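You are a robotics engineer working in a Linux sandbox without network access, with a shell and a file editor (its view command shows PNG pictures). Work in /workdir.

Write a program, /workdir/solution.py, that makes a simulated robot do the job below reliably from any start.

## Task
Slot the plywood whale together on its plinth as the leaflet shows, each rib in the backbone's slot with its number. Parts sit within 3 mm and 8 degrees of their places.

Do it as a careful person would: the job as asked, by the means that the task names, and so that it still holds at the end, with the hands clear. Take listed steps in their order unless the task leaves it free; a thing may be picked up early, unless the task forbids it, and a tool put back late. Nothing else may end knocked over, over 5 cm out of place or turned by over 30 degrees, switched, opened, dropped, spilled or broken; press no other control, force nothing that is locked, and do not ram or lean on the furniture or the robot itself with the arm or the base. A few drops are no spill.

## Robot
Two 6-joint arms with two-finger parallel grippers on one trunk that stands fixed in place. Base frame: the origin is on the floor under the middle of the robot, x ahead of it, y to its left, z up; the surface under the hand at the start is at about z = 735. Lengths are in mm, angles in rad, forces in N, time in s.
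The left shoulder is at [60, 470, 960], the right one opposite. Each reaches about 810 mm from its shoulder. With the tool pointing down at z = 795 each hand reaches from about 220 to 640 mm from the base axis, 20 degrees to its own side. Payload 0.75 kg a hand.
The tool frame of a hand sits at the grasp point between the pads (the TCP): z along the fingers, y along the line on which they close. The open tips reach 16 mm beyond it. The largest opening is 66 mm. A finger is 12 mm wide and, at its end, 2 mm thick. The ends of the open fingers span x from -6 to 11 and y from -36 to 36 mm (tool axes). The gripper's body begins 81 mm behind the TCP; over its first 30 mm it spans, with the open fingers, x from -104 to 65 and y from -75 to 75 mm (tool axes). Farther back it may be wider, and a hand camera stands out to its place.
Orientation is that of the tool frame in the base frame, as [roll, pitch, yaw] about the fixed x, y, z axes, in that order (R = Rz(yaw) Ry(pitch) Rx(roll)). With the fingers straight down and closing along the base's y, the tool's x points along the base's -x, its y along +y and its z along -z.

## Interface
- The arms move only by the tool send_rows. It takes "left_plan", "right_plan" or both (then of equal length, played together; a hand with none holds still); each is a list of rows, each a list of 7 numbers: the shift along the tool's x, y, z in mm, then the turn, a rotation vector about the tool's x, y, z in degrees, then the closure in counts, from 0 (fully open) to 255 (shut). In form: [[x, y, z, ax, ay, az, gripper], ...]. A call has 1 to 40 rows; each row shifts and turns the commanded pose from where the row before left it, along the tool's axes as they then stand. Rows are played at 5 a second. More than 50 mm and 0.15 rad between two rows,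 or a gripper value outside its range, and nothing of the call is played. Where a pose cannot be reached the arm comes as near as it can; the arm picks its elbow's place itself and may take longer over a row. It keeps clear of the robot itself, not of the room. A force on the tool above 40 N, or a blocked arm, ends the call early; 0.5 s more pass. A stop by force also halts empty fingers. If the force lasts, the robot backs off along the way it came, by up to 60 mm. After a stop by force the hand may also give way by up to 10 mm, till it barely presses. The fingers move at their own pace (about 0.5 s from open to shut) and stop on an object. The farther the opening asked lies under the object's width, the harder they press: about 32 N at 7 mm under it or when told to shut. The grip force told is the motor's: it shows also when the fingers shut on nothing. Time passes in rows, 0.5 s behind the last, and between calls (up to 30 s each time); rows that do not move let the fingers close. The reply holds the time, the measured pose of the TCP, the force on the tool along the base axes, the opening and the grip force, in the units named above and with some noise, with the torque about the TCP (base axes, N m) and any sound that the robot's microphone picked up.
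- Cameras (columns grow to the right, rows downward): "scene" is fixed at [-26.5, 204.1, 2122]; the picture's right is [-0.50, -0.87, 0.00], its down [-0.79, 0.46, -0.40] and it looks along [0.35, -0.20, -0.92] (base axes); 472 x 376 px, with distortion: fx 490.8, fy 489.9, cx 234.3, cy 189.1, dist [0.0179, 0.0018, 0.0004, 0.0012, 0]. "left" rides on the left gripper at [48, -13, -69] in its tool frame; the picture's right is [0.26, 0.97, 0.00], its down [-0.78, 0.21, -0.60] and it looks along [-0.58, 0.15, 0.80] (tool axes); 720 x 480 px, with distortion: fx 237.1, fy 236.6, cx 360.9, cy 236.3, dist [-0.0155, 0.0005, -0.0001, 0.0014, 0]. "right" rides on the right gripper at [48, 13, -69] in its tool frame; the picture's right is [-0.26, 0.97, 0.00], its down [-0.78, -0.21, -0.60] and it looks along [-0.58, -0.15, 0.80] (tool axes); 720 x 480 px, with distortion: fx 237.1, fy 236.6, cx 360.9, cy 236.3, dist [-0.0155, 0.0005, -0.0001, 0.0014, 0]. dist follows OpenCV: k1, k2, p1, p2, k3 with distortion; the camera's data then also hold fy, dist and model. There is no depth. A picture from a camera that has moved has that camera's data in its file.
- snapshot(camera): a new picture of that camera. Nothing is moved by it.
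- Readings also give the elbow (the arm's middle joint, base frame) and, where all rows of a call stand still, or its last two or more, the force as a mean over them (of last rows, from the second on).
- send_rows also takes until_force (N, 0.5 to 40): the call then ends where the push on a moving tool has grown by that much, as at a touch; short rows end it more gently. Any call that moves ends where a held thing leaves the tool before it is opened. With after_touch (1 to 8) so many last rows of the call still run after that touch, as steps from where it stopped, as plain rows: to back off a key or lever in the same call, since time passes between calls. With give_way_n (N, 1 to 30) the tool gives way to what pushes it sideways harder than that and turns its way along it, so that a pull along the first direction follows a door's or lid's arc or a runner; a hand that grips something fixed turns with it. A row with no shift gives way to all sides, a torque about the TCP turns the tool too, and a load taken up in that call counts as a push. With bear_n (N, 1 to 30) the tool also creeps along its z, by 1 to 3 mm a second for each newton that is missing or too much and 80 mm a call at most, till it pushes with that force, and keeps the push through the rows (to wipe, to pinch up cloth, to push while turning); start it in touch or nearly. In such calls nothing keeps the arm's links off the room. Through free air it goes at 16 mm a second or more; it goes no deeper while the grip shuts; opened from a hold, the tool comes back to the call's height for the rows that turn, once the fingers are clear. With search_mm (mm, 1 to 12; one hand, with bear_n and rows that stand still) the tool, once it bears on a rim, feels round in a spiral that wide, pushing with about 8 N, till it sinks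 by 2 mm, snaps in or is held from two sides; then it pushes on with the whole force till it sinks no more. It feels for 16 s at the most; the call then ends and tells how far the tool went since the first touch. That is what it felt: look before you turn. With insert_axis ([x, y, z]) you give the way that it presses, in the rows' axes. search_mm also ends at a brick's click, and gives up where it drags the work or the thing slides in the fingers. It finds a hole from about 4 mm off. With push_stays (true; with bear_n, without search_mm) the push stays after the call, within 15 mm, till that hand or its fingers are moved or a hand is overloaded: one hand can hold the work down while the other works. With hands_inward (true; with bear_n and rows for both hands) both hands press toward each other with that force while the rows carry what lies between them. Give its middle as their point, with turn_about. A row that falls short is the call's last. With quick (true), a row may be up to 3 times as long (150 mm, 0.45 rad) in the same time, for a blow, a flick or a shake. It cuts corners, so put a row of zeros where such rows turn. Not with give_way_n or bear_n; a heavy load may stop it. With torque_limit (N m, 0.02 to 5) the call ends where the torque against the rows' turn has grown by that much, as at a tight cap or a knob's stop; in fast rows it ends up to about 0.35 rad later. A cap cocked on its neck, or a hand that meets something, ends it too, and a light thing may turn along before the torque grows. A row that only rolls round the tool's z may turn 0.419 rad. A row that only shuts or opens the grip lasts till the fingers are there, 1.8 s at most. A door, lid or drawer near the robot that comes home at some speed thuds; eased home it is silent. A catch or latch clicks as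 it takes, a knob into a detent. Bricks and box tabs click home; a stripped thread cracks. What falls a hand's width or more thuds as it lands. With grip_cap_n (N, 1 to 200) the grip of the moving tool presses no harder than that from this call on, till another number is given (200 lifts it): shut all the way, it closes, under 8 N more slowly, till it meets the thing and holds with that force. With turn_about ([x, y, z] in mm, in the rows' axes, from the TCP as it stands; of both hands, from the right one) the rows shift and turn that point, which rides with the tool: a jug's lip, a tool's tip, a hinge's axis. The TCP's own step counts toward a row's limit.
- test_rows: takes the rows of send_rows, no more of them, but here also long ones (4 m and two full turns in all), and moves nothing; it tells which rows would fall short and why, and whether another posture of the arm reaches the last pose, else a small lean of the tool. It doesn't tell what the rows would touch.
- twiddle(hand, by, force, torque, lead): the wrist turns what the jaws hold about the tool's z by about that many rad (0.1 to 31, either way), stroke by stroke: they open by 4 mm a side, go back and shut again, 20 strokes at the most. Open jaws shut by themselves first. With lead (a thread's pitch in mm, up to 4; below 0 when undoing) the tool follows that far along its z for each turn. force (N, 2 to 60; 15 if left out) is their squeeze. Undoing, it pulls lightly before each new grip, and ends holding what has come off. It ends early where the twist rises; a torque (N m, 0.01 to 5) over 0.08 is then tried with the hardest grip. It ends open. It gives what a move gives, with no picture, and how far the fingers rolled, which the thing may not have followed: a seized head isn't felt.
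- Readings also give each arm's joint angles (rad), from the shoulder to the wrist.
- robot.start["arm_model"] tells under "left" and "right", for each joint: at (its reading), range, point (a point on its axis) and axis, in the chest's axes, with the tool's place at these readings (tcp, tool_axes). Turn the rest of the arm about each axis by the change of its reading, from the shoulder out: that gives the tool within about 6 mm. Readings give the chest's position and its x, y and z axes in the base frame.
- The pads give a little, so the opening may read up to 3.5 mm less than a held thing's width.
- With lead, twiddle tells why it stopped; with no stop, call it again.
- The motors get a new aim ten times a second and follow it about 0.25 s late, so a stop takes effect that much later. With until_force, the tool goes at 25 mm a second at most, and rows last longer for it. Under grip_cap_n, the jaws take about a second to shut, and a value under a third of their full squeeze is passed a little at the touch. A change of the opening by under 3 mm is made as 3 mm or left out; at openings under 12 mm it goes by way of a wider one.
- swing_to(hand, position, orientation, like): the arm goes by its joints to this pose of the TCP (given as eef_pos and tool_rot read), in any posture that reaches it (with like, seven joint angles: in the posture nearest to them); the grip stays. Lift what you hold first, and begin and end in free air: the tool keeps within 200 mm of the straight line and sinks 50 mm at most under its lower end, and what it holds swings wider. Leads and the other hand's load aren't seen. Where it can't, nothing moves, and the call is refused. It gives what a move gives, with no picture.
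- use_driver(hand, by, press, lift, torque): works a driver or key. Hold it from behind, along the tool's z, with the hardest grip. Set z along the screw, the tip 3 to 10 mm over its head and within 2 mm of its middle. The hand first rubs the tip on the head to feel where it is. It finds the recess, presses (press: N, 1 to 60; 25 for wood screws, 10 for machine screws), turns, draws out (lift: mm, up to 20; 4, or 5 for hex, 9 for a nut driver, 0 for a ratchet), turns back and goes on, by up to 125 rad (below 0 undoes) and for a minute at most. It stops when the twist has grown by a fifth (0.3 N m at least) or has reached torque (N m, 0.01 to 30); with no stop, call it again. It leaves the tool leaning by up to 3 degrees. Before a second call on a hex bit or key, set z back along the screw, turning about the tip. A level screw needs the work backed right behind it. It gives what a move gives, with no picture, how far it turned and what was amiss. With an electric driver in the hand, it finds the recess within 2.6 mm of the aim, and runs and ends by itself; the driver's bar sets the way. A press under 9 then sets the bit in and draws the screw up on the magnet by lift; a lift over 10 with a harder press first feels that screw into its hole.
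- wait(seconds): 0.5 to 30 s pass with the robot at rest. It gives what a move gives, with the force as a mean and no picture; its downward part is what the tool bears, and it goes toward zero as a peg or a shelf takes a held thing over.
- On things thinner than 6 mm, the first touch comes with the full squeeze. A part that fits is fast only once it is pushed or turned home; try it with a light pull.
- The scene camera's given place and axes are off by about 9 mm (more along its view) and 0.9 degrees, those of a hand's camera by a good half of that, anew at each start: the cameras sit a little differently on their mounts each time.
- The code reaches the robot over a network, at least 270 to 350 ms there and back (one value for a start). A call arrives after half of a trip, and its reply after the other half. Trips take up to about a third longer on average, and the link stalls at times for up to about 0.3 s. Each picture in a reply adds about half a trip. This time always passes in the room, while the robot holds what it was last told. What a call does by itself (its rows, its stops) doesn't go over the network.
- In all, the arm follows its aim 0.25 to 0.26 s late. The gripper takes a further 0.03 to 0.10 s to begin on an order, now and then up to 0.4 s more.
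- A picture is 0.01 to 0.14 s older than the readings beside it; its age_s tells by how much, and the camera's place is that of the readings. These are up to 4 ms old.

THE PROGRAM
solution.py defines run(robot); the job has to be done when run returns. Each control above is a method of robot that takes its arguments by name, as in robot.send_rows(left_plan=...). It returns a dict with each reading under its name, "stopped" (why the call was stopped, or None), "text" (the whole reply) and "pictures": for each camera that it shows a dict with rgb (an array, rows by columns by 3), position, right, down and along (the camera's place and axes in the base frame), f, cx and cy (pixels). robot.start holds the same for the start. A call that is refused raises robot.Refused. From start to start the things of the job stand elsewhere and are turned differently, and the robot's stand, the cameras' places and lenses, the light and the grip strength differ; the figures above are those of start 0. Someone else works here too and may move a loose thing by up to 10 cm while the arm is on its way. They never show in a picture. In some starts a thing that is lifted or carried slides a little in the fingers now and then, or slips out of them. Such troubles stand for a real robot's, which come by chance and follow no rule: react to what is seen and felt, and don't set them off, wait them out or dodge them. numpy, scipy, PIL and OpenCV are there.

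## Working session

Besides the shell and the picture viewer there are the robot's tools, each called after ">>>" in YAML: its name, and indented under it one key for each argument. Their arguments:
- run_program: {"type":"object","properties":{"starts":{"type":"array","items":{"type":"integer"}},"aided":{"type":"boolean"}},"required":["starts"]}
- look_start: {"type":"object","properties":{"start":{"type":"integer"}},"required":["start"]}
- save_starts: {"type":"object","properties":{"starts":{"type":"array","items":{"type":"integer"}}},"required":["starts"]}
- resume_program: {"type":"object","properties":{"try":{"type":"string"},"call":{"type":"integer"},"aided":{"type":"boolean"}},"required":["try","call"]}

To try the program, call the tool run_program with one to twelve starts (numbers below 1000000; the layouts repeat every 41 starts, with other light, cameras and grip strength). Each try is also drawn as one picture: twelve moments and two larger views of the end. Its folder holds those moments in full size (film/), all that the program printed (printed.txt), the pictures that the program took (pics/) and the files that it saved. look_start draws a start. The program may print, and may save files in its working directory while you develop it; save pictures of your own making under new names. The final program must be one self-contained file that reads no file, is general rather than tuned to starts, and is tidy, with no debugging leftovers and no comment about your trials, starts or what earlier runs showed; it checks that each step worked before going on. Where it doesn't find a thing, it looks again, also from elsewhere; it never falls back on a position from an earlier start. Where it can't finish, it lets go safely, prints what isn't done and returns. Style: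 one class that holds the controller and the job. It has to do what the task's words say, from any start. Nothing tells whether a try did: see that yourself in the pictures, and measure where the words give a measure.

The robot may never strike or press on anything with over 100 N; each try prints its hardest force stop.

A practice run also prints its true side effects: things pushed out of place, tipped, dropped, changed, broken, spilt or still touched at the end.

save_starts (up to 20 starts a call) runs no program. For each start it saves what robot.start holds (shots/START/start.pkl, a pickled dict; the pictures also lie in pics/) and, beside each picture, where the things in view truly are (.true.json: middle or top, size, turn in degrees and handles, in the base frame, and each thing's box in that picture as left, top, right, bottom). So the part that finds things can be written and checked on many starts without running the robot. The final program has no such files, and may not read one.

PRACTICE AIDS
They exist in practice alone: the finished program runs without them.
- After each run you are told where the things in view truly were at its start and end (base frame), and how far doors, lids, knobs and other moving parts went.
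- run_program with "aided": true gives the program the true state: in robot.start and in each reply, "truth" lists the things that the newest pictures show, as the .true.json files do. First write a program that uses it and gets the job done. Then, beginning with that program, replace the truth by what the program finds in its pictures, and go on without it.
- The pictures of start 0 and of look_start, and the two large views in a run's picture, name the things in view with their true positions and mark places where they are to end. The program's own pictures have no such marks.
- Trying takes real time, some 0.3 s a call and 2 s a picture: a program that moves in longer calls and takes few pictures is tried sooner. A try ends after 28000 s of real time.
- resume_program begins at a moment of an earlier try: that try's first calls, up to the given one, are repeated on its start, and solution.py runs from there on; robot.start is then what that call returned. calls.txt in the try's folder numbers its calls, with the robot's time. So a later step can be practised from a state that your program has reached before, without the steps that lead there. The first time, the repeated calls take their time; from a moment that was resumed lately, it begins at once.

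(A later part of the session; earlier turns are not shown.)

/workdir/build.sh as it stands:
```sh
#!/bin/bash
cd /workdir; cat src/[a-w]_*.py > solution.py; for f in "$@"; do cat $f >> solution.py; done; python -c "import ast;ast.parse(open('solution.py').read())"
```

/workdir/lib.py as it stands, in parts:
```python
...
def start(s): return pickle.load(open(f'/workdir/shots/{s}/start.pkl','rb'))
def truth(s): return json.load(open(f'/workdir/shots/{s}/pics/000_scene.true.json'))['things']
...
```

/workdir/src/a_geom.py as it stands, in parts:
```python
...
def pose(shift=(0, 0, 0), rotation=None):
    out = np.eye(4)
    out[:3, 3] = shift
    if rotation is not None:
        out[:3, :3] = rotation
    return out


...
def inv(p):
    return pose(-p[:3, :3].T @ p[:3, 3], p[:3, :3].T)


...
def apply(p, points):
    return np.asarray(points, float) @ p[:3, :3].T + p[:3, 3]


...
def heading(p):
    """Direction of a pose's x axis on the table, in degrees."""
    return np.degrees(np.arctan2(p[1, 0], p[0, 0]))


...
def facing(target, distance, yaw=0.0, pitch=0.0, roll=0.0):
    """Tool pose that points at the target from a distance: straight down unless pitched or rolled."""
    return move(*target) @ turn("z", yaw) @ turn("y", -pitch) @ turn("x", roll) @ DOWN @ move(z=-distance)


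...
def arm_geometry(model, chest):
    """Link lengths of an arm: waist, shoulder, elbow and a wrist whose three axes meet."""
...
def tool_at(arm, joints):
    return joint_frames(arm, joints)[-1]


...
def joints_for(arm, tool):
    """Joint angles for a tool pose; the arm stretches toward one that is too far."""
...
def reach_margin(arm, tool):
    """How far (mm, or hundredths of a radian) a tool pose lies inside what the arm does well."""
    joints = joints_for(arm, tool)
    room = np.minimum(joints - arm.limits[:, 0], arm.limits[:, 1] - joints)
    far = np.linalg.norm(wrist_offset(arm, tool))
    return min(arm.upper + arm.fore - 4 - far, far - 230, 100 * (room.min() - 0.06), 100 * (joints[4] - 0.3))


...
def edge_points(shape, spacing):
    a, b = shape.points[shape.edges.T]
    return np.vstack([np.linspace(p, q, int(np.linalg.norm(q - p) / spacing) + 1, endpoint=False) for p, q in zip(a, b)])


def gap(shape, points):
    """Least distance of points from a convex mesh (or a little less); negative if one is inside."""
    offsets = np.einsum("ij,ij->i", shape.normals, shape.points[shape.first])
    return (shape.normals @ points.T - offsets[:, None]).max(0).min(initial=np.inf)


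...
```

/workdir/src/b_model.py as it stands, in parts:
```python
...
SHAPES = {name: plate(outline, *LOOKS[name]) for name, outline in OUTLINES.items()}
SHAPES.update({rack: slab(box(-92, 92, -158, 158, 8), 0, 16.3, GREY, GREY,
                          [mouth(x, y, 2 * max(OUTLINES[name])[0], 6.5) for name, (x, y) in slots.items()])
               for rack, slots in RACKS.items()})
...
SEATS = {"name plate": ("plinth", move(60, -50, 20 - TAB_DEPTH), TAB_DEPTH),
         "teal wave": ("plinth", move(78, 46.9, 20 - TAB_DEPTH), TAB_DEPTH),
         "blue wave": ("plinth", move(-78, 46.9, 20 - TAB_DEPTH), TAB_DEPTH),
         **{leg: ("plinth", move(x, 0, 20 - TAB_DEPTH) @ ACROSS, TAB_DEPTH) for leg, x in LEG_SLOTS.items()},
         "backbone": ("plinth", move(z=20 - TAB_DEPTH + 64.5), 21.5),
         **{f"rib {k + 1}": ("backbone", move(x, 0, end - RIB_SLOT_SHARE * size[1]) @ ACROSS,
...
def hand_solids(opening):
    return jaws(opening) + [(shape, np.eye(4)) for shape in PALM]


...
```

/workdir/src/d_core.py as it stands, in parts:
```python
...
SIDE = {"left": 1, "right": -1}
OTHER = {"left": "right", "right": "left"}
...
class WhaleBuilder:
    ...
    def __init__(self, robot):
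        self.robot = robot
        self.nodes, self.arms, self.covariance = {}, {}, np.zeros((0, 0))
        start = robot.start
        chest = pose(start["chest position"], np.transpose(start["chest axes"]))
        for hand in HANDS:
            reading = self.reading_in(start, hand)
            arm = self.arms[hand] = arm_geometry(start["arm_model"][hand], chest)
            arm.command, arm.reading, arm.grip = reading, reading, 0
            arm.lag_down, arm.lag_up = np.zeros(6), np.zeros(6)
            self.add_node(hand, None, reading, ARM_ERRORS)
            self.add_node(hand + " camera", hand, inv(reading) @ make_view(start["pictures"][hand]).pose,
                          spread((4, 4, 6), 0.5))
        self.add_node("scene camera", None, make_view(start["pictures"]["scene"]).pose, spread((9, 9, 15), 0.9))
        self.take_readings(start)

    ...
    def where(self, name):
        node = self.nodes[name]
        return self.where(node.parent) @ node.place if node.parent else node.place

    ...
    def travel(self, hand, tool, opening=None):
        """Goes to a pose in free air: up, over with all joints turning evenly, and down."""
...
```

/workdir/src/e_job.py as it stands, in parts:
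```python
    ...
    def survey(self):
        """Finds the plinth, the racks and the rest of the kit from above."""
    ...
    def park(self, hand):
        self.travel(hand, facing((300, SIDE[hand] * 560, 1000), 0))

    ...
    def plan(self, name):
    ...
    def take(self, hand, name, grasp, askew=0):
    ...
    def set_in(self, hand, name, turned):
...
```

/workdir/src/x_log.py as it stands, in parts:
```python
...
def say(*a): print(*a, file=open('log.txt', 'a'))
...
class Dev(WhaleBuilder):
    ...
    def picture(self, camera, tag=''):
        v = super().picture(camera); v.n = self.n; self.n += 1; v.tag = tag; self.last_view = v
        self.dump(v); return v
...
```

```bash
cd /workdir && cat src/e_job.py src/x_log.py ex_b.py fake.py dev.py
```

```text
    def lag(self, hand):
        arm = self.arms[hand]
        return joints_for(arm, arm.reading) - joints_for(arm, arm.command)

    def come_in(self, hand, tool, way):
        """Backs off and comes to a pose along `way`, so that every joint's friction lags it as it did before."""
        arm = self.arms[hand]
        goal = joints_for(arm, self.reading_for(hand, tool))
        off = joints_for(arm, self.reading_for(hand, move(*(-12 * way)) @ tool)) - goal
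        off = np.copysign(np.maximum(abs(off) * 1.5, JOINT_SLACK), off)
        self.play(hand, [tool_at(arm, goal - arm.lag_up + off)])
        arm.lag_up = self.lag(hand)
        self.play(hand, [tool_at(arm, goal - arm.lag_down + off * share) for share in (0.6, 0.3, 0.1, 0)], still=2)
        arm.lag_down = self.lag(hand)

    def slide(self, hand, tools, lag, **options):
        """Goes straight through true tool poses, allowing for the given lag."""
        return self.play(hand, [self.command_for(hand, tool, lag) for tool in tools], **options)

    # ------------------------------------------------------------ the job

    def station(self, name):
        parent = self.nodes[name].parent
        return self.station(parent) if parent else name

    def look(self, hand, *stations):
        wanted = [name for station in (*stations, hand) for name in self.family(station) if name in SHAPES]
        for name in wanted:
            if self.nodes[name].parent:
                self.loosen(name, spread(0.05, 0.05))
        return self.register(self.picture(hand), wanted)

    def survey(self):
        """Finds the plinth, the racks and the rest of the kit from above."""
        for hand in HANDS:
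            self.calibrate_fingers(hand)
            self.park(hand)
        view = self.picture("scene")
        flat = spread((1, 1, 0), (0, 0, 1))
        for name, guess, span, angle in (("plinth", None, 220, 25), ("rest", (20, 135), 100, 20),
                                         ("block", (70, -140), 150, 40), ("leaflet", (0, 210), 140, 25),
                                         ("left rack", (-370, 50), 170, 40), ("right rack", (380, 50), 170, 40)):
            place = self.where("plinth") @ move(*guess) if guess else move(460, 20, TABLE_TOP) @ turn("z", -90)
            self.add_node(name, None, place, flat * spread(span, angle))
            for part, (store, spot, _) in STORES.items():
                if store == name:
                    self.add_node(part, name, spot, self.play_of(part))
            score, place = self.search(view, name, span, np.arange(-angle, angle + 1, 5))
            self.observe(name, view.eye, place, spread(4, 2))
            say('found', name, round(score, 2), deg(place))
        for hand in HANDS:
            side = SIDE[hand]
            for k, (yaw, pitch) in enumerate(((-30, 20), (-60, 15), (-90, 30), (0, 30))):
                self.view_from(hand, apply(self.where("plinth"), (-side * 70, 0, 20)), 170 if k == 0 else 130, side * yaw, pitch)
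                self.look(hand, "plinth")
            rack = hand + " rack"
            self.view_from(hand, apply(self.where(rack), (0, 0, 30)), 170, 0, 5)
            self.look(hand, rack)
            self.park(hand)

    def view_from(self, hand, target, distance, yaw, pitch):
        tools = [facing(target, distance, yaw, pitch + more) for more in (0, 10, -10, 20, -20, 30)]
        self.travel(hand, next((tool for tool in tools if self.margin(hand, tool) > 0), tools[0]), 66)

    def park(self, hand):
        self.travel(hand, facing((300, SIDE[hand] * 560, 1000), 0))

    @staticmethod
    def play_of(name):
        if name == "fluke":
            return spread((1, 0.3, 1), (0.5, 2, 0.5))
        if name == "backbone":
            return spread((1, 0.2, 0.3), (0.7, 0.15, 0.15))
        return spread((0.3, 0.15, 0.2), (0.7, 0.4, 0.25))

    def seat(self, name):
        parent, place, _ = SEATS[name]
        return self.where(parent) @ place

    def effort(self, hand, tool, opening, lift, obstacles):
        """A cost for working at this tool pose, or None where the arm or the room does not allow it."""
        reach = min(self.margin(hand, move(z=z) @ tool) for z in (0, lift))
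        if reach < 0:
            return None
        room = min(self.clearance(hand_solids(opening), move(z=z) @ tool, obstacles) for z in (0, 12))
        return None if room < 2 else 6 / (reach + 3) + 6 / room

    def options(self, hand, name, place, margin, lift):
        """The costs of a part's grasps when it is at this place."""
        obstacles = self.obstacles(hand, [name])
        costs = [self.effort(hand, place @ grasp.tool, grasp.width + margin, lift, obstacles) for grasp in GRASPS[name]]
        return np.array([np.inf if cost is None else cost for cost in costs])

    def plan(self, name):
        grasps, here, seat = GRASPS[name], self.where(name), self.seat(name)
        turns = [np.eye(4)] if name in ("backbone", "fluke", "name plate") else [np.eye(4), turn("z", 180)]
        base = np.array([grasp.cost for grasp in grasps])
        plans = []
        for hand in HANDS:
            taking = self.options(hand, name, here, 16, 35)
            for turned in turns:
                total = base + taking + self.options(hand, name, seat @ turned, 8, SEATS[name][2] + 20)
                plans.append((total.min(), hand, grasps[total.argmin()], turned))
        return min(plans, key=lambda plan: plan[0])

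    def miss(self, hand, tool):
        """How far the tool is off a pose: the shift at its pads (base axes) and the turn (degrees)."""
        now = self.where(hand)
        return (now @ PAD)[:3, 3] - (tool @ PAD)[:3, 3], np.degrees(rotvec(now @ inv(tool)))

    def take(self, hand, name, grasp, askew=0):
        arm, station, down = self.arms[hand], self.station(name), np.array([0, 0, -1.0])
        def goal():
            return self.where(name) @ grasp.tool @ PAD @ turn("x", askew) @ inv(PAD)
        self.travel(hand, raised(arm, goal(), 70), grasp.width + 22)
        self.look(hand, station)
        self.come_in(hand, move(z=30) @ goal(), down)
        self.look(hand, station)
        for _ in range(3):
            self.come_in(hand, move(z=8) @ goal(), down)
            self.slide(hand, [goal()], arm.lag_down, pace=4, still=2)
            self.look(hand, station)
            shift, turned = self.miss(hand, goal())
            say('   take miss', shift, turned)
            if np.linalg.norm(shift) < 1.2:
                break
        self.play(hand, [], 0, still=3)
        off = untwist(inv(self.where(hand) @ PAD) @ self.where(name) @ grasp.tool @ PAD) * (1, 0, 1, 0, 1, 0)
        place = PAD @ twist(off) @ inv(grasp.tool @ PAD)
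        self.attach(name, hand, place, spread((1, 0.25, 1), (0.6, 2, 0.5)), inv(place) @ PAD)
        self.loosen(station, spread((0.5, 0.5, 0), (0, 0, 0.2)))
        start = self.where(hand)
        self.slide(hand, [start, move(z=STORES[name][2] + 8) @ start], arm.lag_up, pace=5)
        say('   lift miss', *self.miss(hand, move(z=STORES[name][2] + 8) @ start))
        self.slide(hand, [raised(arm, start, 70)], arm.lag_up)
        self.look(hand, station)
        say('   in hand', deg(inv(PAD) @ self.nodes[name].place @ grasp.tool @ PAD))

    def set_in(self, hand, name, turned):
        arm, down, (parent, spot, depth) = self.arms[hand], np.array([0, 0, -1.0]), SEATS[name]
        def goal(height):
            return move(z=height) @ self.seat(name) @ turned @ inv(self.nodes[name].place)
        def off(height):
            return deg(inv(move(z=height) @ self.seat(name) @ turned) @ self.where(name))
        self.travel(hand, raised(arm, goal(depth), 50))
        self.look(hand, "plinth")
        self.come_in(hand, goal(depth + 15), down)
        self.look(hand, "plinth")
        for _ in range(5):
            self.come_in(hand, goal(depth + 3), down)
            self.look(hand, "plinth")
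            error = off(depth + 3); say('   hover miss', error)
            if abs(error[:2]).max() < 0.6:
                break
        for height in (depth - 5, depth / 2 - 3, -4):
            self.slide(hand, [goal(height)], arm.lag_down, pace=3, still=2)
            say('   down', height, off(0))
        self.loosen(name, spread((0.7, 0.1, 0.7), (0.3, 1, 0.3)), inv(self.nodes[name].place) @ PAD)
        self.loosen("plinth", spread((0.5, 0.5, 0), (0, 0, 0.2)))
        self.look(hand, "plinth")
        say('   seated', off(0))
        start = self.where(hand)
        self.slide(hand, [start], (arm.lag_down + arm.lag_up) / 2)
        self.play(hand, [], arm.opening + 12, still=3)
        self.attach(name, parent, spot @ turned, self.play_of(name) * 2)
        self.slide(hand, [start, move(z=25) @ start], arm.lag_up, pace=6)
        self.slide(hand, [raised(arm, start, 70)], arm.lag_up, opening=40)
        self.look(hand, "plinth")
        say('   placed', deg(inv(spot @ turned) @ self.nodes[name].place))


import pickle, os, re
np.set_printoptions(precision=2, suppress=True, linewidth=200)
def say(*a): print(*a, file=open('log.txt', 'a'))
def deg(p): t = untwist(p); return np.r_[t[:3], np.degrees(t[3:])]
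class Dev(WhaleBuilder):
    n = 0
    def picture(self, camera, tag=''):
        v = super().picture(camera); v.n = self.n; self.n += 1; v.tag = tag; self.last_view = v
        self.dump(v); return v
    def dump(self, v):
        d = dict(vars(v)); d['rgb'] = cv2.imencode('.png', v.rgb.astype('u1'))[1]
        d['where'] = {n: self.where(n) for n in self.nodes}; d['opening'] = {h: a.opening for h, a in self.arms.items()}
        pickle.dump(d, open(f'view_{v.n:03d}.pkl', 'wb'))
    def register(self, view, wanted):
        view.before = getattr(view, 'before', None) or (self.remember(), {h: Record(**vars(a)) for h, a in self.arms.items()}, list(wanted))
        before = {n: inv(self.where(view.eye)) @ self.where(n) for n in wanted}
        s = super().register(view, wanted)
        say('  reg', view.n, view.eye, ' '.join(f'{n}:{s.hit[s.names == n].sum()}/{(s.names == n).sum()}' for n in wanted if (s.names == n).any()),
            'moved', deg(inv(before[wanted[0]]) @ inv(self.where(view.eye)) @ self.where(wanted[0])))
        self.dump(view); return s
    def play(self, hand, commands, *a, **k):
        r = super().play(hand, commands, *a, **k); arm = self.arms[hand]
        say(hand[0], 't', r['t'], 'at', np.round(self.where(hand)[:3, 3], 1), 'lag', np.round(1000 * (joints_for(arm, arm.reading) - joints_for(arm, arm.command))).astype(int),
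            'F', r[hand + '_wrist_force'], 'op', arm.opening, r['stopped'] or '', [l[:200] for l in r['text'].split('\n') if not re.match('(t:|left_|right_|chest|stops so|hardest|stopped|truth)', l)] or '')
        return r

def run(robot):
    b = Dev(robot); b.survey(); last = None
    for name in SEATS:
        cost, hand, grasp, turned = b.plan(name); say('PLAN', name, hand, round(cost, 2), grasp.tag, heading(turned))
        if not np.isfinite(cost): continue
        o = OTHER[hand]; s = SIDE[hand]
        b.take(hand, name, grasp)
        if name not in ('backbone', 'hind leg', 'teal wave'):
            b.travel(hand, facing((380, s * 70, 990), 0, 0, 0, 0) if name != 'fluke' else facing((380, s * 70, 990), 0, 90, 50))
            c = apply(b.where(name), SHAPES[name].points.mean(0))
            for yaw, pitch in ((s * 90, 75), (s * 65, 80)):
                b.travel(o, facing(c, 75 if name != 'fluke' else 120, yaw, pitch), 66); b.picture(o, name)
            b.park(o)
        b.set_in(hand, name, turned)
        b.park(hand)
"""Offline smoke test: a robot that follows its rows exactly and returns the start pictures."""
import pickle,sys,os,numpy as np
from scipy.spatial.transform import Rotation as R
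os.makedirs('/tmp/fk',exist_ok=True); os.chdir('/tmp/fk'); os.system('rm -f /tmp/fk/*')
st=pickle.load(open(f'/workdir/shots/{sys.argv[1]}/start.pkl','rb'))
import json; st['truth']=json.load(open(f'/workdir/shots/{sys.argv[1]}/pics/000_scene.true.json'))['things']
class Robot:
    Refused=Exception; start=st
    def __init__(s): s.r=dict(st); s.r.update(stopped=None,text='')
    def send_rows(s,left_plan=None,right_plan=None,**k):
        for h,pl in(('left',left_plan),('right',right_plan)):
            for row in pl or []:
                assert np.linalg.norm(row[:3])<=50 and np.linalg.norm(row[3:6])<=8.59 and len(pl)<=40
                Q=R.from_euler('xyz',s.r[h+'_tool_rot']); s.r[h+'_eef_pos']=s.r[h+'_eef_pos']+Q.apply(row[:3]); s.r[h+'_tool_rot']=(Q*R.from_rotvec(row[3:6],degrees=True)).as_euler('xyz')
        return dict(s.r)
    def snapshot(s,camera): return dict(pictures={camera:st['pictures'][camera]})
g={}; exec(compile(open('/workdir/solution.py').read(),'/workdir/solution.py','exec'),g); g['run'](Robot())
import sys
from lib import *
exec(''.join(open(f).read() for f in sorted(glob.glob('/workdir/src/[a-w]_*.py'))))
np.set_printoptions(precision=2,suppress=True,linewidth=170)
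_o=open('/workdir/old/dev1.py').read(); exec(_o[_o.index('def V('):_o.index('def calib_mount')].replace("getattr(s,'support',np.ones(len(P)))","getattr(s,'support',getattr(s,'hit',np.ones(len(P))))")); exec(_o[_o.index('def shape_ba'):])
def rundir(run): return glob.glob(f'/workdir/runs/{run:03d}_*' if isinstance(run,int) else f'/workdir/runs/{run}')[0]
def LV(run,n):
    v=Record(**pickle.load(open(f'{rundir(run)}/view_{n:03d}.pkl','rb'))); v.rgb=cv2.imdecode(v.rgb,1).astype('f4'); v.palette=PALETTE; v.cam=v.where[v.eye]; return v
def show(v,gamma=.8,flip=True):
    im=(255*(v.rgb/255)**gamma).astype('u1'); im=np.ascontiguousarray(im[::-1,::-1] if flip and 'scene' not in v.eye else im); cv2.putText(im,str(v.n),(6,22),0,.7,(0,255,0),2); return im
def deg(p): t = untwist(p); return np.r_[t[:3], np.degrees(t[3:])]
```

```bash
cd /workdir && sed -i 's/2 \* max(OUTLINES\[name\])\[0\]/2 * max(x for x, _ in OUTLINES[name])/' src/b_model.py && ./build.sh src/x_log.py ex_b.py && time python fake.py 8 2>&1 | tail -20; grep -E "found|PLAN" /tmp/fk/log.txt | head -40; sed -n 1,200p old/dev1.py | head -80; cat lib.py | head -60
```

```text
Traceback (most recent call last):
  File "/workdir/fake.py", line 17, in <module>
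    g={}; exec(compile(open('/workdir/solution.py').read(),'/workdir/solution.py','exec'),g); g['run'](Robot())
                                                                                              ~~~~~~~~^^^^^^^^^
  File "/workdir/solution.py", line 1167, in run
    b.travel(o, facing(c, 75 if name != 'fluke' else 120, yaw, pitch), 66); b.picture(o, name)
    ~~~~~~~~^^^^^^^^^^^^^^^^^^^^^^^^^^^^^^^^^^^^^^^^^^^^^^^^^^^^^^^^^^^^^^
  File "/workdir/solution.py", line 949, in travel
    raise Trouble(f"the {hand} hand finds no free way")
Trouble: the left hand finds no free way
found plinth 0.83 [382.77  10.24 735.     0.     0.   -85.  ]
found rest 0.83 [518.46  41.76 735.    -0.    -0.   -91.16]
found block 0.81 [224.86 -75.23 735.     0.     0.   -86.64]
found leaflet 0.52 [549.31 -24.64 735.     0.     0.   -81.67]
found left rack 0.7 [440.49 403.68 735.    -0.    -0.   -92.74]
found right rack 0.69 [ 406.89 -356.69  735.      0.      0.    -86.72]
PLAN name plate right 4.93 ('face', (-30, 20), 0, 0) 0.0
import sys
from lib import *
for f in ('a_geom','b_model','c_vision'): exec(open(f'/workdir/src/{f}.py').read())
np.set_printoptions(precision=2,suppress=True,linewidth=170)
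def V(r,h=None):
    p=r['pictures'][h] if h else list(r['pictures'].values())[0]
    v=make_view(p); v.palette=PALETTE; return v
def tcp(r,h): return pose(r[h+'_eef_pos'],Rot.from_euler('xyz',r[h+'_tool_rot']).as_matrix())
def undist(v):
    a,b=np.meshgrid(np.arange(v.size[0]),np.arange(v.size[1])); return colours_at(v,np.dstack([a,b]).astype(float))
def draw(v,res,zoom=2,crop=None,flip=True,gamma=.8):
    im=(255*(np.clip(undist(v),0,255)/255)**gamma).astype(np.uint8); im=cv2.resize(im,None,fx=zoom,fy=zoom,interpolation=cv2.INTER_CUBIC)
    s=res.samples if hasattr(res,'samples') else res
    P=s.pixel+(s.normal*s.shift[:,None] if hasattr(s,'shift') else 0)
    for p,k in zip(P,getattr(s,'support',np.ones(len(P)))):
        cv2.circle(im,tuple(np.round(((p+.5)*zoom-.5)*16).astype(int)),10 if zoom<3 else 16,(0,255,0) if k>.12 else (255,0,0),-1,cv2.LINE_AA,4)
    if crop: im=im[int(crop[2]*zoom):int(crop[3]*zoom),int(crop[0]*zoom):int(crop[1]*zoom)]
    return np.ascontiguousarray(im[::-1,::-1]) if flip else im
def calib_mount(L,h):
    M=inv(tcp(L[0],h))@V(L[0],h).pose; tool=inv(M); root=np.diag(spread((4,4,6),.5))
    for k,r in enumerate(L):
        v=V(r,h); B=hand_bodies(tool,r[h+'_opening'],BLACK)
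        F=pose(rotation=None) if k==0 else F
        res=fit(v,B,[(list(B),np.eye(4),root)],['finger1','finger-1'],(30,10,6,3,3) if k==0 else(6,3,3))
        tool=twist(res.twists[0])@tool; root=np.linalg.cholesky(res.covariance)
    return inv(tool),res,v
def shape_ba(build,params,sig,frames,iters=(4,3,3,2),verbose=True,extra=None):
    """build(params)->{name:(mesh,pose in model frame)}; frames: Records(view,place(model->cam),extra bodies,wanted,sigma)"""
    keys=list(params); x0=np.array([params[k] for k in keys],float); x=x0.copy(); sg=np.array([sig.get(k,sig['*']) for k in keys])
    for reach in iters:
        B0=build(dict(zip(keys,x))); names=list(B0); dP=[]
        for i in range(len(x)):
            y=x.copy(); y[i]+=.01; B1=build(dict(zip(keys,y)))
            dP.append({n:(apply(B1[n][1],B1[n][0].points)-apply(B0[n][1],B0[n][0].points))/.01 for n in names})
        dP={n:np.array([d[n] for d in dP]) for n in names}
        L=[]
        for f in frames:
            nm=[n for n in names if not hasattr(f,'only') or n in f.only]
            bodies=[(B0[n][0],f.place@B0[n][1]) for n in nm]+list(f.extra.values())
            s=edge_samples(f.view,bodies,range(len(nm)),3); off,sc=edge_candidates(f.view,s,reach)
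            Jc=sensitivity(f.view,s,np.eye(4)); pull=Jc[:,:3]@f.place[:3,:3]; Js=np.zeros((len(sc),len(x)))
            for b,n in enumerate(nm):
                m=s.body==b; e=B0[n][0].edges[s.edge[m]]; P=apply(bodies[b][1],B0[n][0].points)
                sh=(np.linalg.norm(s.spot[m]-P[e[:,0]],axis=1)/np.linalg.norm(P[e[:,1]]-P[e[:,0]],axis=1))[None,:,None]
                Js[m]=np.einsum('knj,nj->nk',dP[n][:,e[:,0]]*(1-sh)+dP[n][:,e[:,1]]*sh,pull[m])
            L.append(Record(Jc=Jc,Js=Js,off=off,sc=sc,d=np.zeros(6),s=s))
        dx=np.zeros(len(x))
        for w in np.array((2,1.5,1.2,1,.8,.6,.6))*(1 if reach<5 else 1.6):
            H=np.diag(1/sg**2); g=-(x+dx-x0)/sg**2; keep=[]
            for l,f in zip(L,frames):
                miss=l.off-(l.Jc@l.d+l.Js@dx)[:,None]; W=l.sc*np.exp(-.5*(miss/w)**2); W/=W.sum(1,keepdims=True)+.12; W*=.25/w**2
                ws=W.sum(1); r=(W*miss).sum(1); pr=1/getattr(f,'sigma',spread(5,2))**2
                A=(l.Jc.T*ws)@l.Jc+np.diag(pr); Bm=(l.Jc.T*ws)@l.Js; gc=l.Jc.T@r-l.d*pr; Ai=np.linalg.inv(A)
                H+=(l.Js.T*ws)@l.Js-Bm.T@Ai@Bm; g+=l.Js.T@r-Bm.T@Ai@gc; keep.append((Ai,Bm,gc))
            d=np.linalg.solve(H,g); dx+=d
            for l,(Ai,Bm,gc) in zip(L,keep): l.d+=Ai@(gc-Bm@d)
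        x+=dx; rs=[]
        for l,f in zip(L,frames):
            f.place=twist(l.d)@f.place; l.s.shift=l.Jc@l.d+l.Js@dx; l.s.support=support(l.off,l.sc,l.s.shift,1.); f.samples=l.s
            rs.append(np.where(l.sc>.1,abs(l.off-l.s.shift[:,None]),9).min(1))
        rs=np.concatenate(rs)
    if verbose:
        print('n',len(rs),'inl',(rs<1).mean().round(3),'med',np.median(rs[rs<1]).round(3))
        sd=np.sqrt(np.diag(np.linalg.inv(H))); print(' '.join(f'{k}={v:.2f}'+(f'(±{s:.1f})' if s>.15 else '') for k,v,s in zip(keys,x,sd)))
    return dict(zip(keys,x))
def rectv(v,place,x0,x1,y0,y1,res=.25,gamma=.8):
    """place: plane frame -> camera; returns image with x to the right, y up"""
    a,b=np.meshgrid(np.arange(x0,x1,res),np.arange(y1,y0,-res)); P=apply(place,np.dstack([a,b,0*a]))
    return (255*(np.clip(colours_at(v,project(v,P)),0,255)/255)**gamma).astype(np.uint8)
def grid(im,x0,y1,res,step=10):
    im=im.copy()
    for x in np.arange(np.ceil(x0/step)*step,x0+im.shape[1]*res,step):
        c=int(round((x-x0)/res)); im[::4,min(c,im.shape[1]-1)]=(0,255,255)
        if x%(2*step)==0: cv2.putText(im,'%d'%x,(c+2,12),0,.4,(255,255,0),1)
    for y in np.arange(np.floor(y1/step)*step,y1-im.shape[0]*res,-step):
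        c=int(round((y1-y)/res)); im[min(c,im.shape[0]-1),::4]=(0,255,255); cv2.putText(im,'%d'%y,(2,c-2),0,.4,(255,255,0),1)
    return im
UP=turn('x',90)
def P0(s): t=truth(s)[0]; return move(*t['centre'][:2],735)@turn('z',t['yaw'])
import numpy as np, cv2, pickle, json
from scipy.spatial.transform import Rotation as Rot
def camR(p): return np.array([p['right'],p['down'],p['along']],float).T
def K(p): return np.array([[p['f'],0,p['cx']],[0,p.get('fy',p['f']),p['cy']],[0,0,1.]])
def proj(p,X):
    X=np.asarray(X,float).reshape(-1,3)
    c=(X-np.asarray(p['position']))@camR(p)
    return cv2.projectPoints(c,np.zeros(3),np.zeros(3),K(p),np.asarray(p['dist'],float))[0].reshape(-1,2)
def rays(p,uv):
    n=cv2.undistortPoints(np.asarray(uv,float).reshape(-1,1,2),K(p),np.asarray(p['dist'],float)).reshape(-1,2)
    return np.c_[n,np.ones(len(n))]@camR(p).T
def onz(p,uv,z):
    r=rays(p,uv); o=np.asarray(p['position'])
    return o+r*((z-o[2])/r[:,2:3])
def start(s): return pickle.load(open(f'/workdir/shots/{s}/start.pkl','rb'))
def truth(s): return json.load(open(f'/workdir/shots/{s}/pics/000_scene.true.json'))['things']
import glob,os
def snap(run,n):
    f=glob.glob(f'/workdir/runs/{run:03d}_*/snap_{n:03d}_*.pkl')[0]
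    return pickle.load(open(f,'rb'))
def pic(run,n):
    r=snap(run,n); return list(r['pictures'].values())[0]
def save(name,rgb): cv2.imwrite('/workdir/v/'+name+'.png',np.ascontiguousarray(rgb[...,::-1]) if rgb.ndim==3 else rgb)
def tile(ims,cols):
    h=max(i.shape[0] for i in ims);w=max(i.shape[1] for i in ims)
    out=np.zeros((h*((len(ims)+cols-1)//cols),w*cols,3),np.uint8)
    for k,i in enumerate(ims):
        if i.ndim==2: i=np.dstack([i]*3)
        out[k//cols*h:k//cols*h+i.shape[0],k%cols*w:k%cols*w+i.shape[1]]=i
    return out
def rect(p,o,u,v,w,h,res=1.):
    a,b=np.meshgrid(np.arange(w)*res,np.arange(h)*res)
    X=np.asarray(o)+a[...,None]*np.asarray(u)+b[...,None]*np.asarray(v)
    c=(X-np.asarray(p['position']))@camR(p)
    z=np.maximum(c[...,2],1e-3);x=c[...,0]/z;y=c[...,1]/z;r2=np.minimum(x*x+y*y,9);k1,k2,p1,p2,_=p['dist']
    f=1+k1*r2+k2*r2*r2
    U=(x*f+2*p1*x*y+p2*(r2+2*x*x))*p['f']+p['cx'];V=(y*f+p1*(r2+2*y*y)+2*p2*x*y)*p['fy']+p['cy']
    return cv2.remap(p['rgb'],U.astype('f4'),V.astype('f4'),cv2.INTER_CUBIC)
def snap(run,n):
    d=f'{run:03d}_*' if isinstance(run,int) else run
    return pickle.load(open(glob.glob(f'/workdir/runs/{d}/snap_{n:03d}_*.pkl')[0],'rb'))
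def snaps(run):
    for f in sorted(glob.glob(f'/workdir/runs/{run}/snap_*.pkl')):
        yield int(f.split('_')[-2]),f.split('_')[-1][:-4],pickle.load(open(f,'rb'))
real	0m4.790s
user	0m7.447s
sys	0m0.117s
```

```bash
cd /workdir && cat > ex_b.py <<'E'

def run(robot):
    b = Dev(robot); b.survey(); last = None
    for name in SEATS:
        cost, hand, grasp, turned = b.plan(name); say('PLAN', name, hand, round(cost, 2), grasp.tag, heading(turned))
        if not np.isfinite(cost): continue
        o = OTHER[hand]; s = SIDE[hand]
        b.take(hand, name, grasp)
        if name not in ('backbone', 'hind leg', 'teal wave'):
            try:
                b.travel(hand, facing((400, s * 70, 1010), 0, 0, 0, 0) if name != 'fluke' else facing((400, s * 70, 1010), 0, 90, 50))
                c = apply(b.where(name), SHAPES[name].points.mean(0))
                for yaw, pitch in ((s * 90, 70), (s * 65, 70)):
                    b.travel(o, facing(c, 85 if name != 'fluke' else 120, yaw, pitch), 66); b.picture(o, name)
            except Trouble as e: say('TROUBLE', e)
            b.park(o)
        b.set_in(hand, name, turned)
        b.park(hand)
E
./build.sh src/x_log.py ex_b.py && time python fake.py 8 2>&1 | tail -20; grep -E "found|PLAN|TROUBLE" /tmp/fk/log.txt | head -60; python -c "
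from lib import *
for t in truth(8): print(t['name'],t['centre'],t['yaw'])"
```

```text
found plinth 0.83 [382.77  10.24 735.     0.     0.   -85.  ]
found rest 0.83 [518.46  41.76 735.    -0.    -0.   -91.16]
found block 0.81 [224.86 -75.23 735.     0.     0.   -86.64]
found leaflet 0.52 [549.31 -24.64 735.     0.     0.   -81.67]
found left rack 0.7 [440.49 403.68 735.    -0.    -0.   -92.74]
found right rack 0.69 [ 406.89 -356.69  735.      0.      0.    -86.72]
PLAN name plate right 4.93 ('face', (-30, 20), 0, 0) 0.0
TROUBLE the left hand finds no free way
PLAN teal wave right 2.72 ('face', (0, 22), 0, 0) 0.0
PLAN blue wave left 2.81 ('face', (0, 22), 0, 180) 180.0
TROUBLE the right hand finds no free way
PLAN front leg left 0.62 ('face', (0, 51.6), 0, 180) 180.0
TROUBLE the right hand finds no free way
PLAN hind leg right 0.56 ('face', (0, 51.6), 0, 180) 0.0
PLAN backbone left 1.59 ('face', (-64, 8), -15, 0) 0.0
PLAN rib 1 left 4.02 ('face', (0, 26.880000000000003), -30, 180) 0.0
TROUBLE the right hand finds no free way
PLAN rib 2 left 2.13 ('face', (0, 44.64), 0, 0) 180.0
TROUBLE the right hand finds no free way
PLAN rib 3 left 1.95 ('face', (0, 48.12), 0, 180) 0.0
TROUBLE the right hand finds no free way
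PLAN rib 4 left inf ('face', (0, 49.8), 0, 0) 0.0
PLAN rib 5 left 1.06 ('face', (0, 48.6), 0, 180) 180.0
TROUBLE the right hand finds no free way
PLAN rib 6 left 2.1 ('face', (0, 46.32), 15, 0) 180.0
TROUBLE the right hand finds no free way
PLAN rib 7 left inf ('face', (0, 43.62), 0, 0) 0.0
PLAN rib 8 right 3.85 ('face', (0, 26.8), 30, 0) 180.0
TROUBLE the left hand finds no free way
PLAN rib 9 left inf ('face', (0, 36.3), 0, 0) 0.0
PLAN rib 10 right 5.81 ('face', (0, 21.64), 45, 0) 180.0
TROUBLE the left hand finds no free way
PLAN rib 11 left inf ('face', (0, 29.099999999999998), 0, 0) 0.0
PLAN rib 12 left inf ('face', (0, 25.74), 0, 0) 0.0
PLAN fluke right 1.98 ('edge', 0, 0) 0.0
PLAN spout left 0.74 ('face', (0, 38.52), 0, 180) 180.0
TROUBLE the right hand finds no free way
slotted plinth [378.0, 19.0, 745.0] -84.0
plywood leg [543.0, 434.0, 782.0] -89.0
plywood leg [553.0, -313.0, 782.0] -84.0
blue wave [273.0, 429.0, 757.0] -89.0
teal wave [338.0, -335.0, 757.0] -84.0
black name plate [284.0, -340.0, 756.0] -84.0
beige rib [328.0, 384.0, 772.0] -89.0
blue rib [382.0, 385.0, 776.0] -89.0
white flipper rib [435.0, 432.0, 779.0] -89.0
beige rib [490.0, 387.0, 780.0] -89.0
blue rib [488.0, 479.0, 779.0] -89.0
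white rib [380.0, 477.0, 778.0] -89.0
beige rib [504.0, -364.0, 775.0] -84.0
blue rib [494.0, -273.0, 772.0] -84.0
white rib [440.0, -278.0, 769.0] -84.0
beige rib [396.0, -375.0, 766.0] -84.0
real	0m43.336s
user	1m2.962s
sys	0m0.196s
```

```bash
cd /workdir && cat > t.py <<'E'
from dev import *
H=facing((400,-70,1010),0)
c=np.array([400,-70,985.])
for yaw,pitch,d in ((-90,70,85),(-65,70,85),(-90,80,100),(-90,85,85)):
    T=facing(c,d,yaw,pitch)
    pts=np.vstack([apply(H@pl,edge_points(sh,12)) for sh,pl in hand_solids(6)])
    print(yaw,pitch,d,[round(gap(sh,apply(inv(T@pl),pts))) for sh,pl in hand_solids(66)])
E
python t.py
```

```text
-90 70 85 [38, 39, 38, 39, 50, 53, 81, 85]
-65 70 85 [35, 38, 35, 36, 44, 47, 77, 79]
-90 80 100 [52, 61, 52, 61, 78, 89, 99, 121]
-90 85 85 [47, 59, 47, 59, 73, 86, 96, 118]
```

```bash
cd /workdir && cat > t.py <<'E'
from dev import *
st=start(8); chest=pose(st["chest position"], np.transpose(st["chest axes"]))
arm=arm_geometry(st['arm_model']['left'],chest)
H=facing((400,-70,1010),0)
c=np.array([400,-70,985.])
pts=np.vstack([apply(H@pl,edge_points(sh,12)) for sh,pl in hand_solids(6)])
print(arm.limits)
a=joints_for(arm,facing((300,560,1000),0)); T=facing(c,85,-90,70); b=joints_for(arm,T); print(a,b,reach_margin(arm,T))
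for q in np.linspace(a,b,12):
    T=tool_at(arm,q); print(T[:3,3],T[:3,2],min(round(gap(sh,apply(inv(T@pl),pts))) for sh,pl in hand_solids(66)))
E
python t.py; grep -B6 -A2 TROUBLE /tmp/fk/log.txt | head -30 | cut -c1-200
```

```text
[[-3.05  3.05]
 [-1.82  1.22]
 [ 0.03  3.11]
 [-3.05  3.05]
 [-1.83  2.2 ]
 [-3.05  3.05]]
[-0.36 -0.32  2.1   0.    1.36 -0.36] [ 0.68  0.38  1.65  1.51  0.83 -1.89] 52.530007304828466
[ 300.  560. 1000.] [ 0.  0. -1.] 310
[336.88 517.7  996.98] [ 0.06 -0.12 -0.99] 309
[368.35 470.82 996.25] [ 0.1  -0.24 -0.96] 290
[394.04 420.58 997.47] [ 0.13 -0.37 -0.92] 258
[ 413.79  368.12 1000.21] [ 0.13 -0.48 -0.87] 201
[ 427.65  314.49 1003.94] [ 0.13 -0.59 -0.8 ] 170
[ 435.78  260.63 1008.09] [ 0.11 -0.68 -0.72] 164
[ 438.45  207.28 1012.06] [ 0.09 -0.76 -0.64] 148
[ 435.95  155.08 1015.23] [ 0.07 -0.82 -0.56] 119
[ 428.55  104.52 1016.98] [ 0.04 -0.87 -0.48] 90
[ 416.51   56.01 1016.77] [ 0.02 -0.91 -0.41] 65
[ 400.      9.87 1014.07] [-0.   -0.94 -0.34] 38
   lift miss [-0.  0.  0.] [0. 0. 0.]
r t 0.0 at [ 269.8 -349.6  841.2] lag [0 0 0 0 0 0] F [0.3, -0.6, -0.2] op 65.9  ['']
  reg 18 right camera right rack:12/138 teal wave:0/68 rib 12:0/68 rib 9:0/40 rib 7:0/1 name plate:0/148 moved [ 0.2  -0.56 -0.28 -0.09  0.02 -0.18]
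   in hand [-0.08 -0.05 -1.08 -0.12 -0.4   0.1 ]
r t 0.0 at [ 400.  -70. 1010.] lag [0 0 0 0 0 0] F [0.3, -0.6, -0.2] op 65.9  ['']
l t 0.0 at [ 427.6    9.8 1023. ] lag [0 0 0 0 0 0] F [1.0, 0.2, -0.5] op 65.9  ['']
TROUBLE the left hand finds no free way
l t 0.0 at [ 300.  560. 1000.] lag [0 0 0 0 0 0] F [1.0, 0.2, -0.5] op 65.9  ['']
r t 0.0 at [341.3 -49.7 836.9] lag [0 0 0 0 0 0] F [0.3, -0.6, -0.2] op 65.9  ['']
--
   lift miss [0. 0. 0.] [ 0. -0.  0.]
l t 0.0 at [316.9 387.1 844.2] lag [0 0 0 0 0 0] F [1.0, 0.2, -0.5] op 65.9  ['']
  reg 37 left camera left rack:0/139 rib 1:9/62 spout:0/8 rib 2:2/55 rib 6:4/56 rib 3:2/76 blue wave:1/202 moved [-0.94  0.67  0.34  0.08  0.06  0.18]
   in hand [ 1.11 -0.05  0.44  0.06  0.12 -0.13]
l t 0.0 at [ 400.   70. 1010.] lag [0 0 0 0 0 0] F [1.0, 0.2, -0.5] op 65.9  ['']
r t 0.0 at [ 396.4   -9.9 1027.3] lag [0 0 0 0 0 0] F [0.3, -0.6, -0.2] op 65.9  ['']
TROUBLE the right hand finds no free way
r t 0.0 at [ 300. -560. 1000.] lag [0 0 0 0 0 0] F [0.3, -0.6, -0.2] op 65.9  ['']
l t 0.0 at [437.6  56.8 840.4] lag [0 0 0 0 0 0] F [1.0, 0.2, -0.5] op 65.9  ['']
--
   lift miss [ 0.  0. -0.] [ 0. -0.  0.]
l t 0.0 at [586.6 386.2 893.4] lag [0 0 0 0 0 0] F [1.0, 0.2, -0.5] op 65.9  ['']
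  reg 47 left camera left rack:3/252 rib 1:0/52 spout:5/46 rib 2:0/91 rib 6:4/39 rib 3:0/130 rib 4:4/106 rib 5:1/83 front leg:14/171 moved [-0.01 -0.01 -0.06 -0.02 -0.01 -0.01]
   in hand [-0.59 -0.09 -0.07  0.33 -0.48 -0.02]
l t 0.0 at [ 400.   70. 1010.] lag [0 0 0 0 0 0] F [1.0, 0.2, -0.5] op 65.9  ['']
r t 0.0 at [398.4 -10.2 995.4] lag [0 0 0 0 0 0] F [0.3, -0.6, -0.2] op 65.9  ['']
TROUBLE the right hand finds no free way
r t 0.0 at [ 300. -560. 1000.] lag [0 0 0 0 0 0] F [0.3, -0.6, -0.2] op 65.9  ['']
l t 0.0 at [394.   70.1 889.5] lag [0 0 0 0 0 0] F [1.0, 0.2, -0.5] op 65.9  ['']
--
```

>>> run_program:
  starts: [8]

```text
start 8: the program ran to its end; ended at 1564 s after 742 calls; force stops 0; side effects: none; picture: runs/010_start8/film.png
truly, at the start (base frame, mm): slotted plinth middle [378.0, 19.0, 745.0], turned -84.0 degrees; plywood leg middle [543.0, 434.0, 782.0], turned -89.0 degrees; plywood leg middle [553.0, -313.0, 782.0], turned -84.0 degrees; blue wave middle [273.0, 429.0, 757.0], turned -89.0 degrees; teal wave middle [338.0, -335.0, 757.0], turned -84.0 degrees; black name plate middle [284.0, -340.0, 756.0], turned -84.0 degrees; beige rib middle [328.0, 384.0, 772.0], turned -89.0 degrees; blue rib middle [382.0, 385.0, 776.0], turned -89.0 degrees; white flipper rib middle [435.0, 432.0, 779.0], turned -89.0 degrees; beige rib middle [490.0, 387.0, 780.0], turned -89.0 degrees; blue rib middle [488.0, 479.0, 779.0], turned -89.0 degrees; white rib middle [380.0, 477.0, 778.0], turned -89.0 degrees; beige rib middle [504.0, -364.0, 775.0], turned -84.0 degrees; blue rib middle [494.0, -273.0, 772.0], turned -84.0 degrees; white rib middle [440.0, -278.0, 769.0], turned -84.0 degrees; beige rib middle [396.0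, -375.0, 766.0], turned -84.0 degrees
truly, at the end (base frame, mm): slotted plinth middle [378.0, 19.0, 745.0], turned -84.0 degrees; plywood leg middle [370.0, 106.0, 786.0], turned -174.0 degrees; plywood leg middle [382.0, -13.0, 786.0], turned 6.0 degrees; blue wave middle [417.0, 101.0, 761.0], turned 96.0 degrees; teal wave middle [433.0, -54.0, 761.0], turned 96.0 degrees; black name plate middle [335.0, -46.0, 760.0], turned -84.0 degrees; beige rib middle [364.0, 166.0, 826.0], turned -174.0 degrees; blue rib middle [366.0, 143.0, 827.0], turned -174.0 degrees; white flipper rib middle [369.0, 119.0, 827.0], turned 6.0 degrees; beige rib middle [371.0, 95.0, 827.0], turned -174.0 degrees; blue rib middle [374.0, 71.0, 827.0], turned -175.0 degrees; white rib middle [376.0, 47.0, 827.0], turned 5.0 degrees; beige rib middle [379.0, 23.0, 827.0], turned -174.0 degrees; blue rib middle [492.0, -273.0, 772.0], turned -84.0 degrees; white rib middle [438.0, -279.0, 769.0], turned -84.0 degrees; beige rib middle [394.0, -376.0, 766.0], turned -84.0 degrees
```

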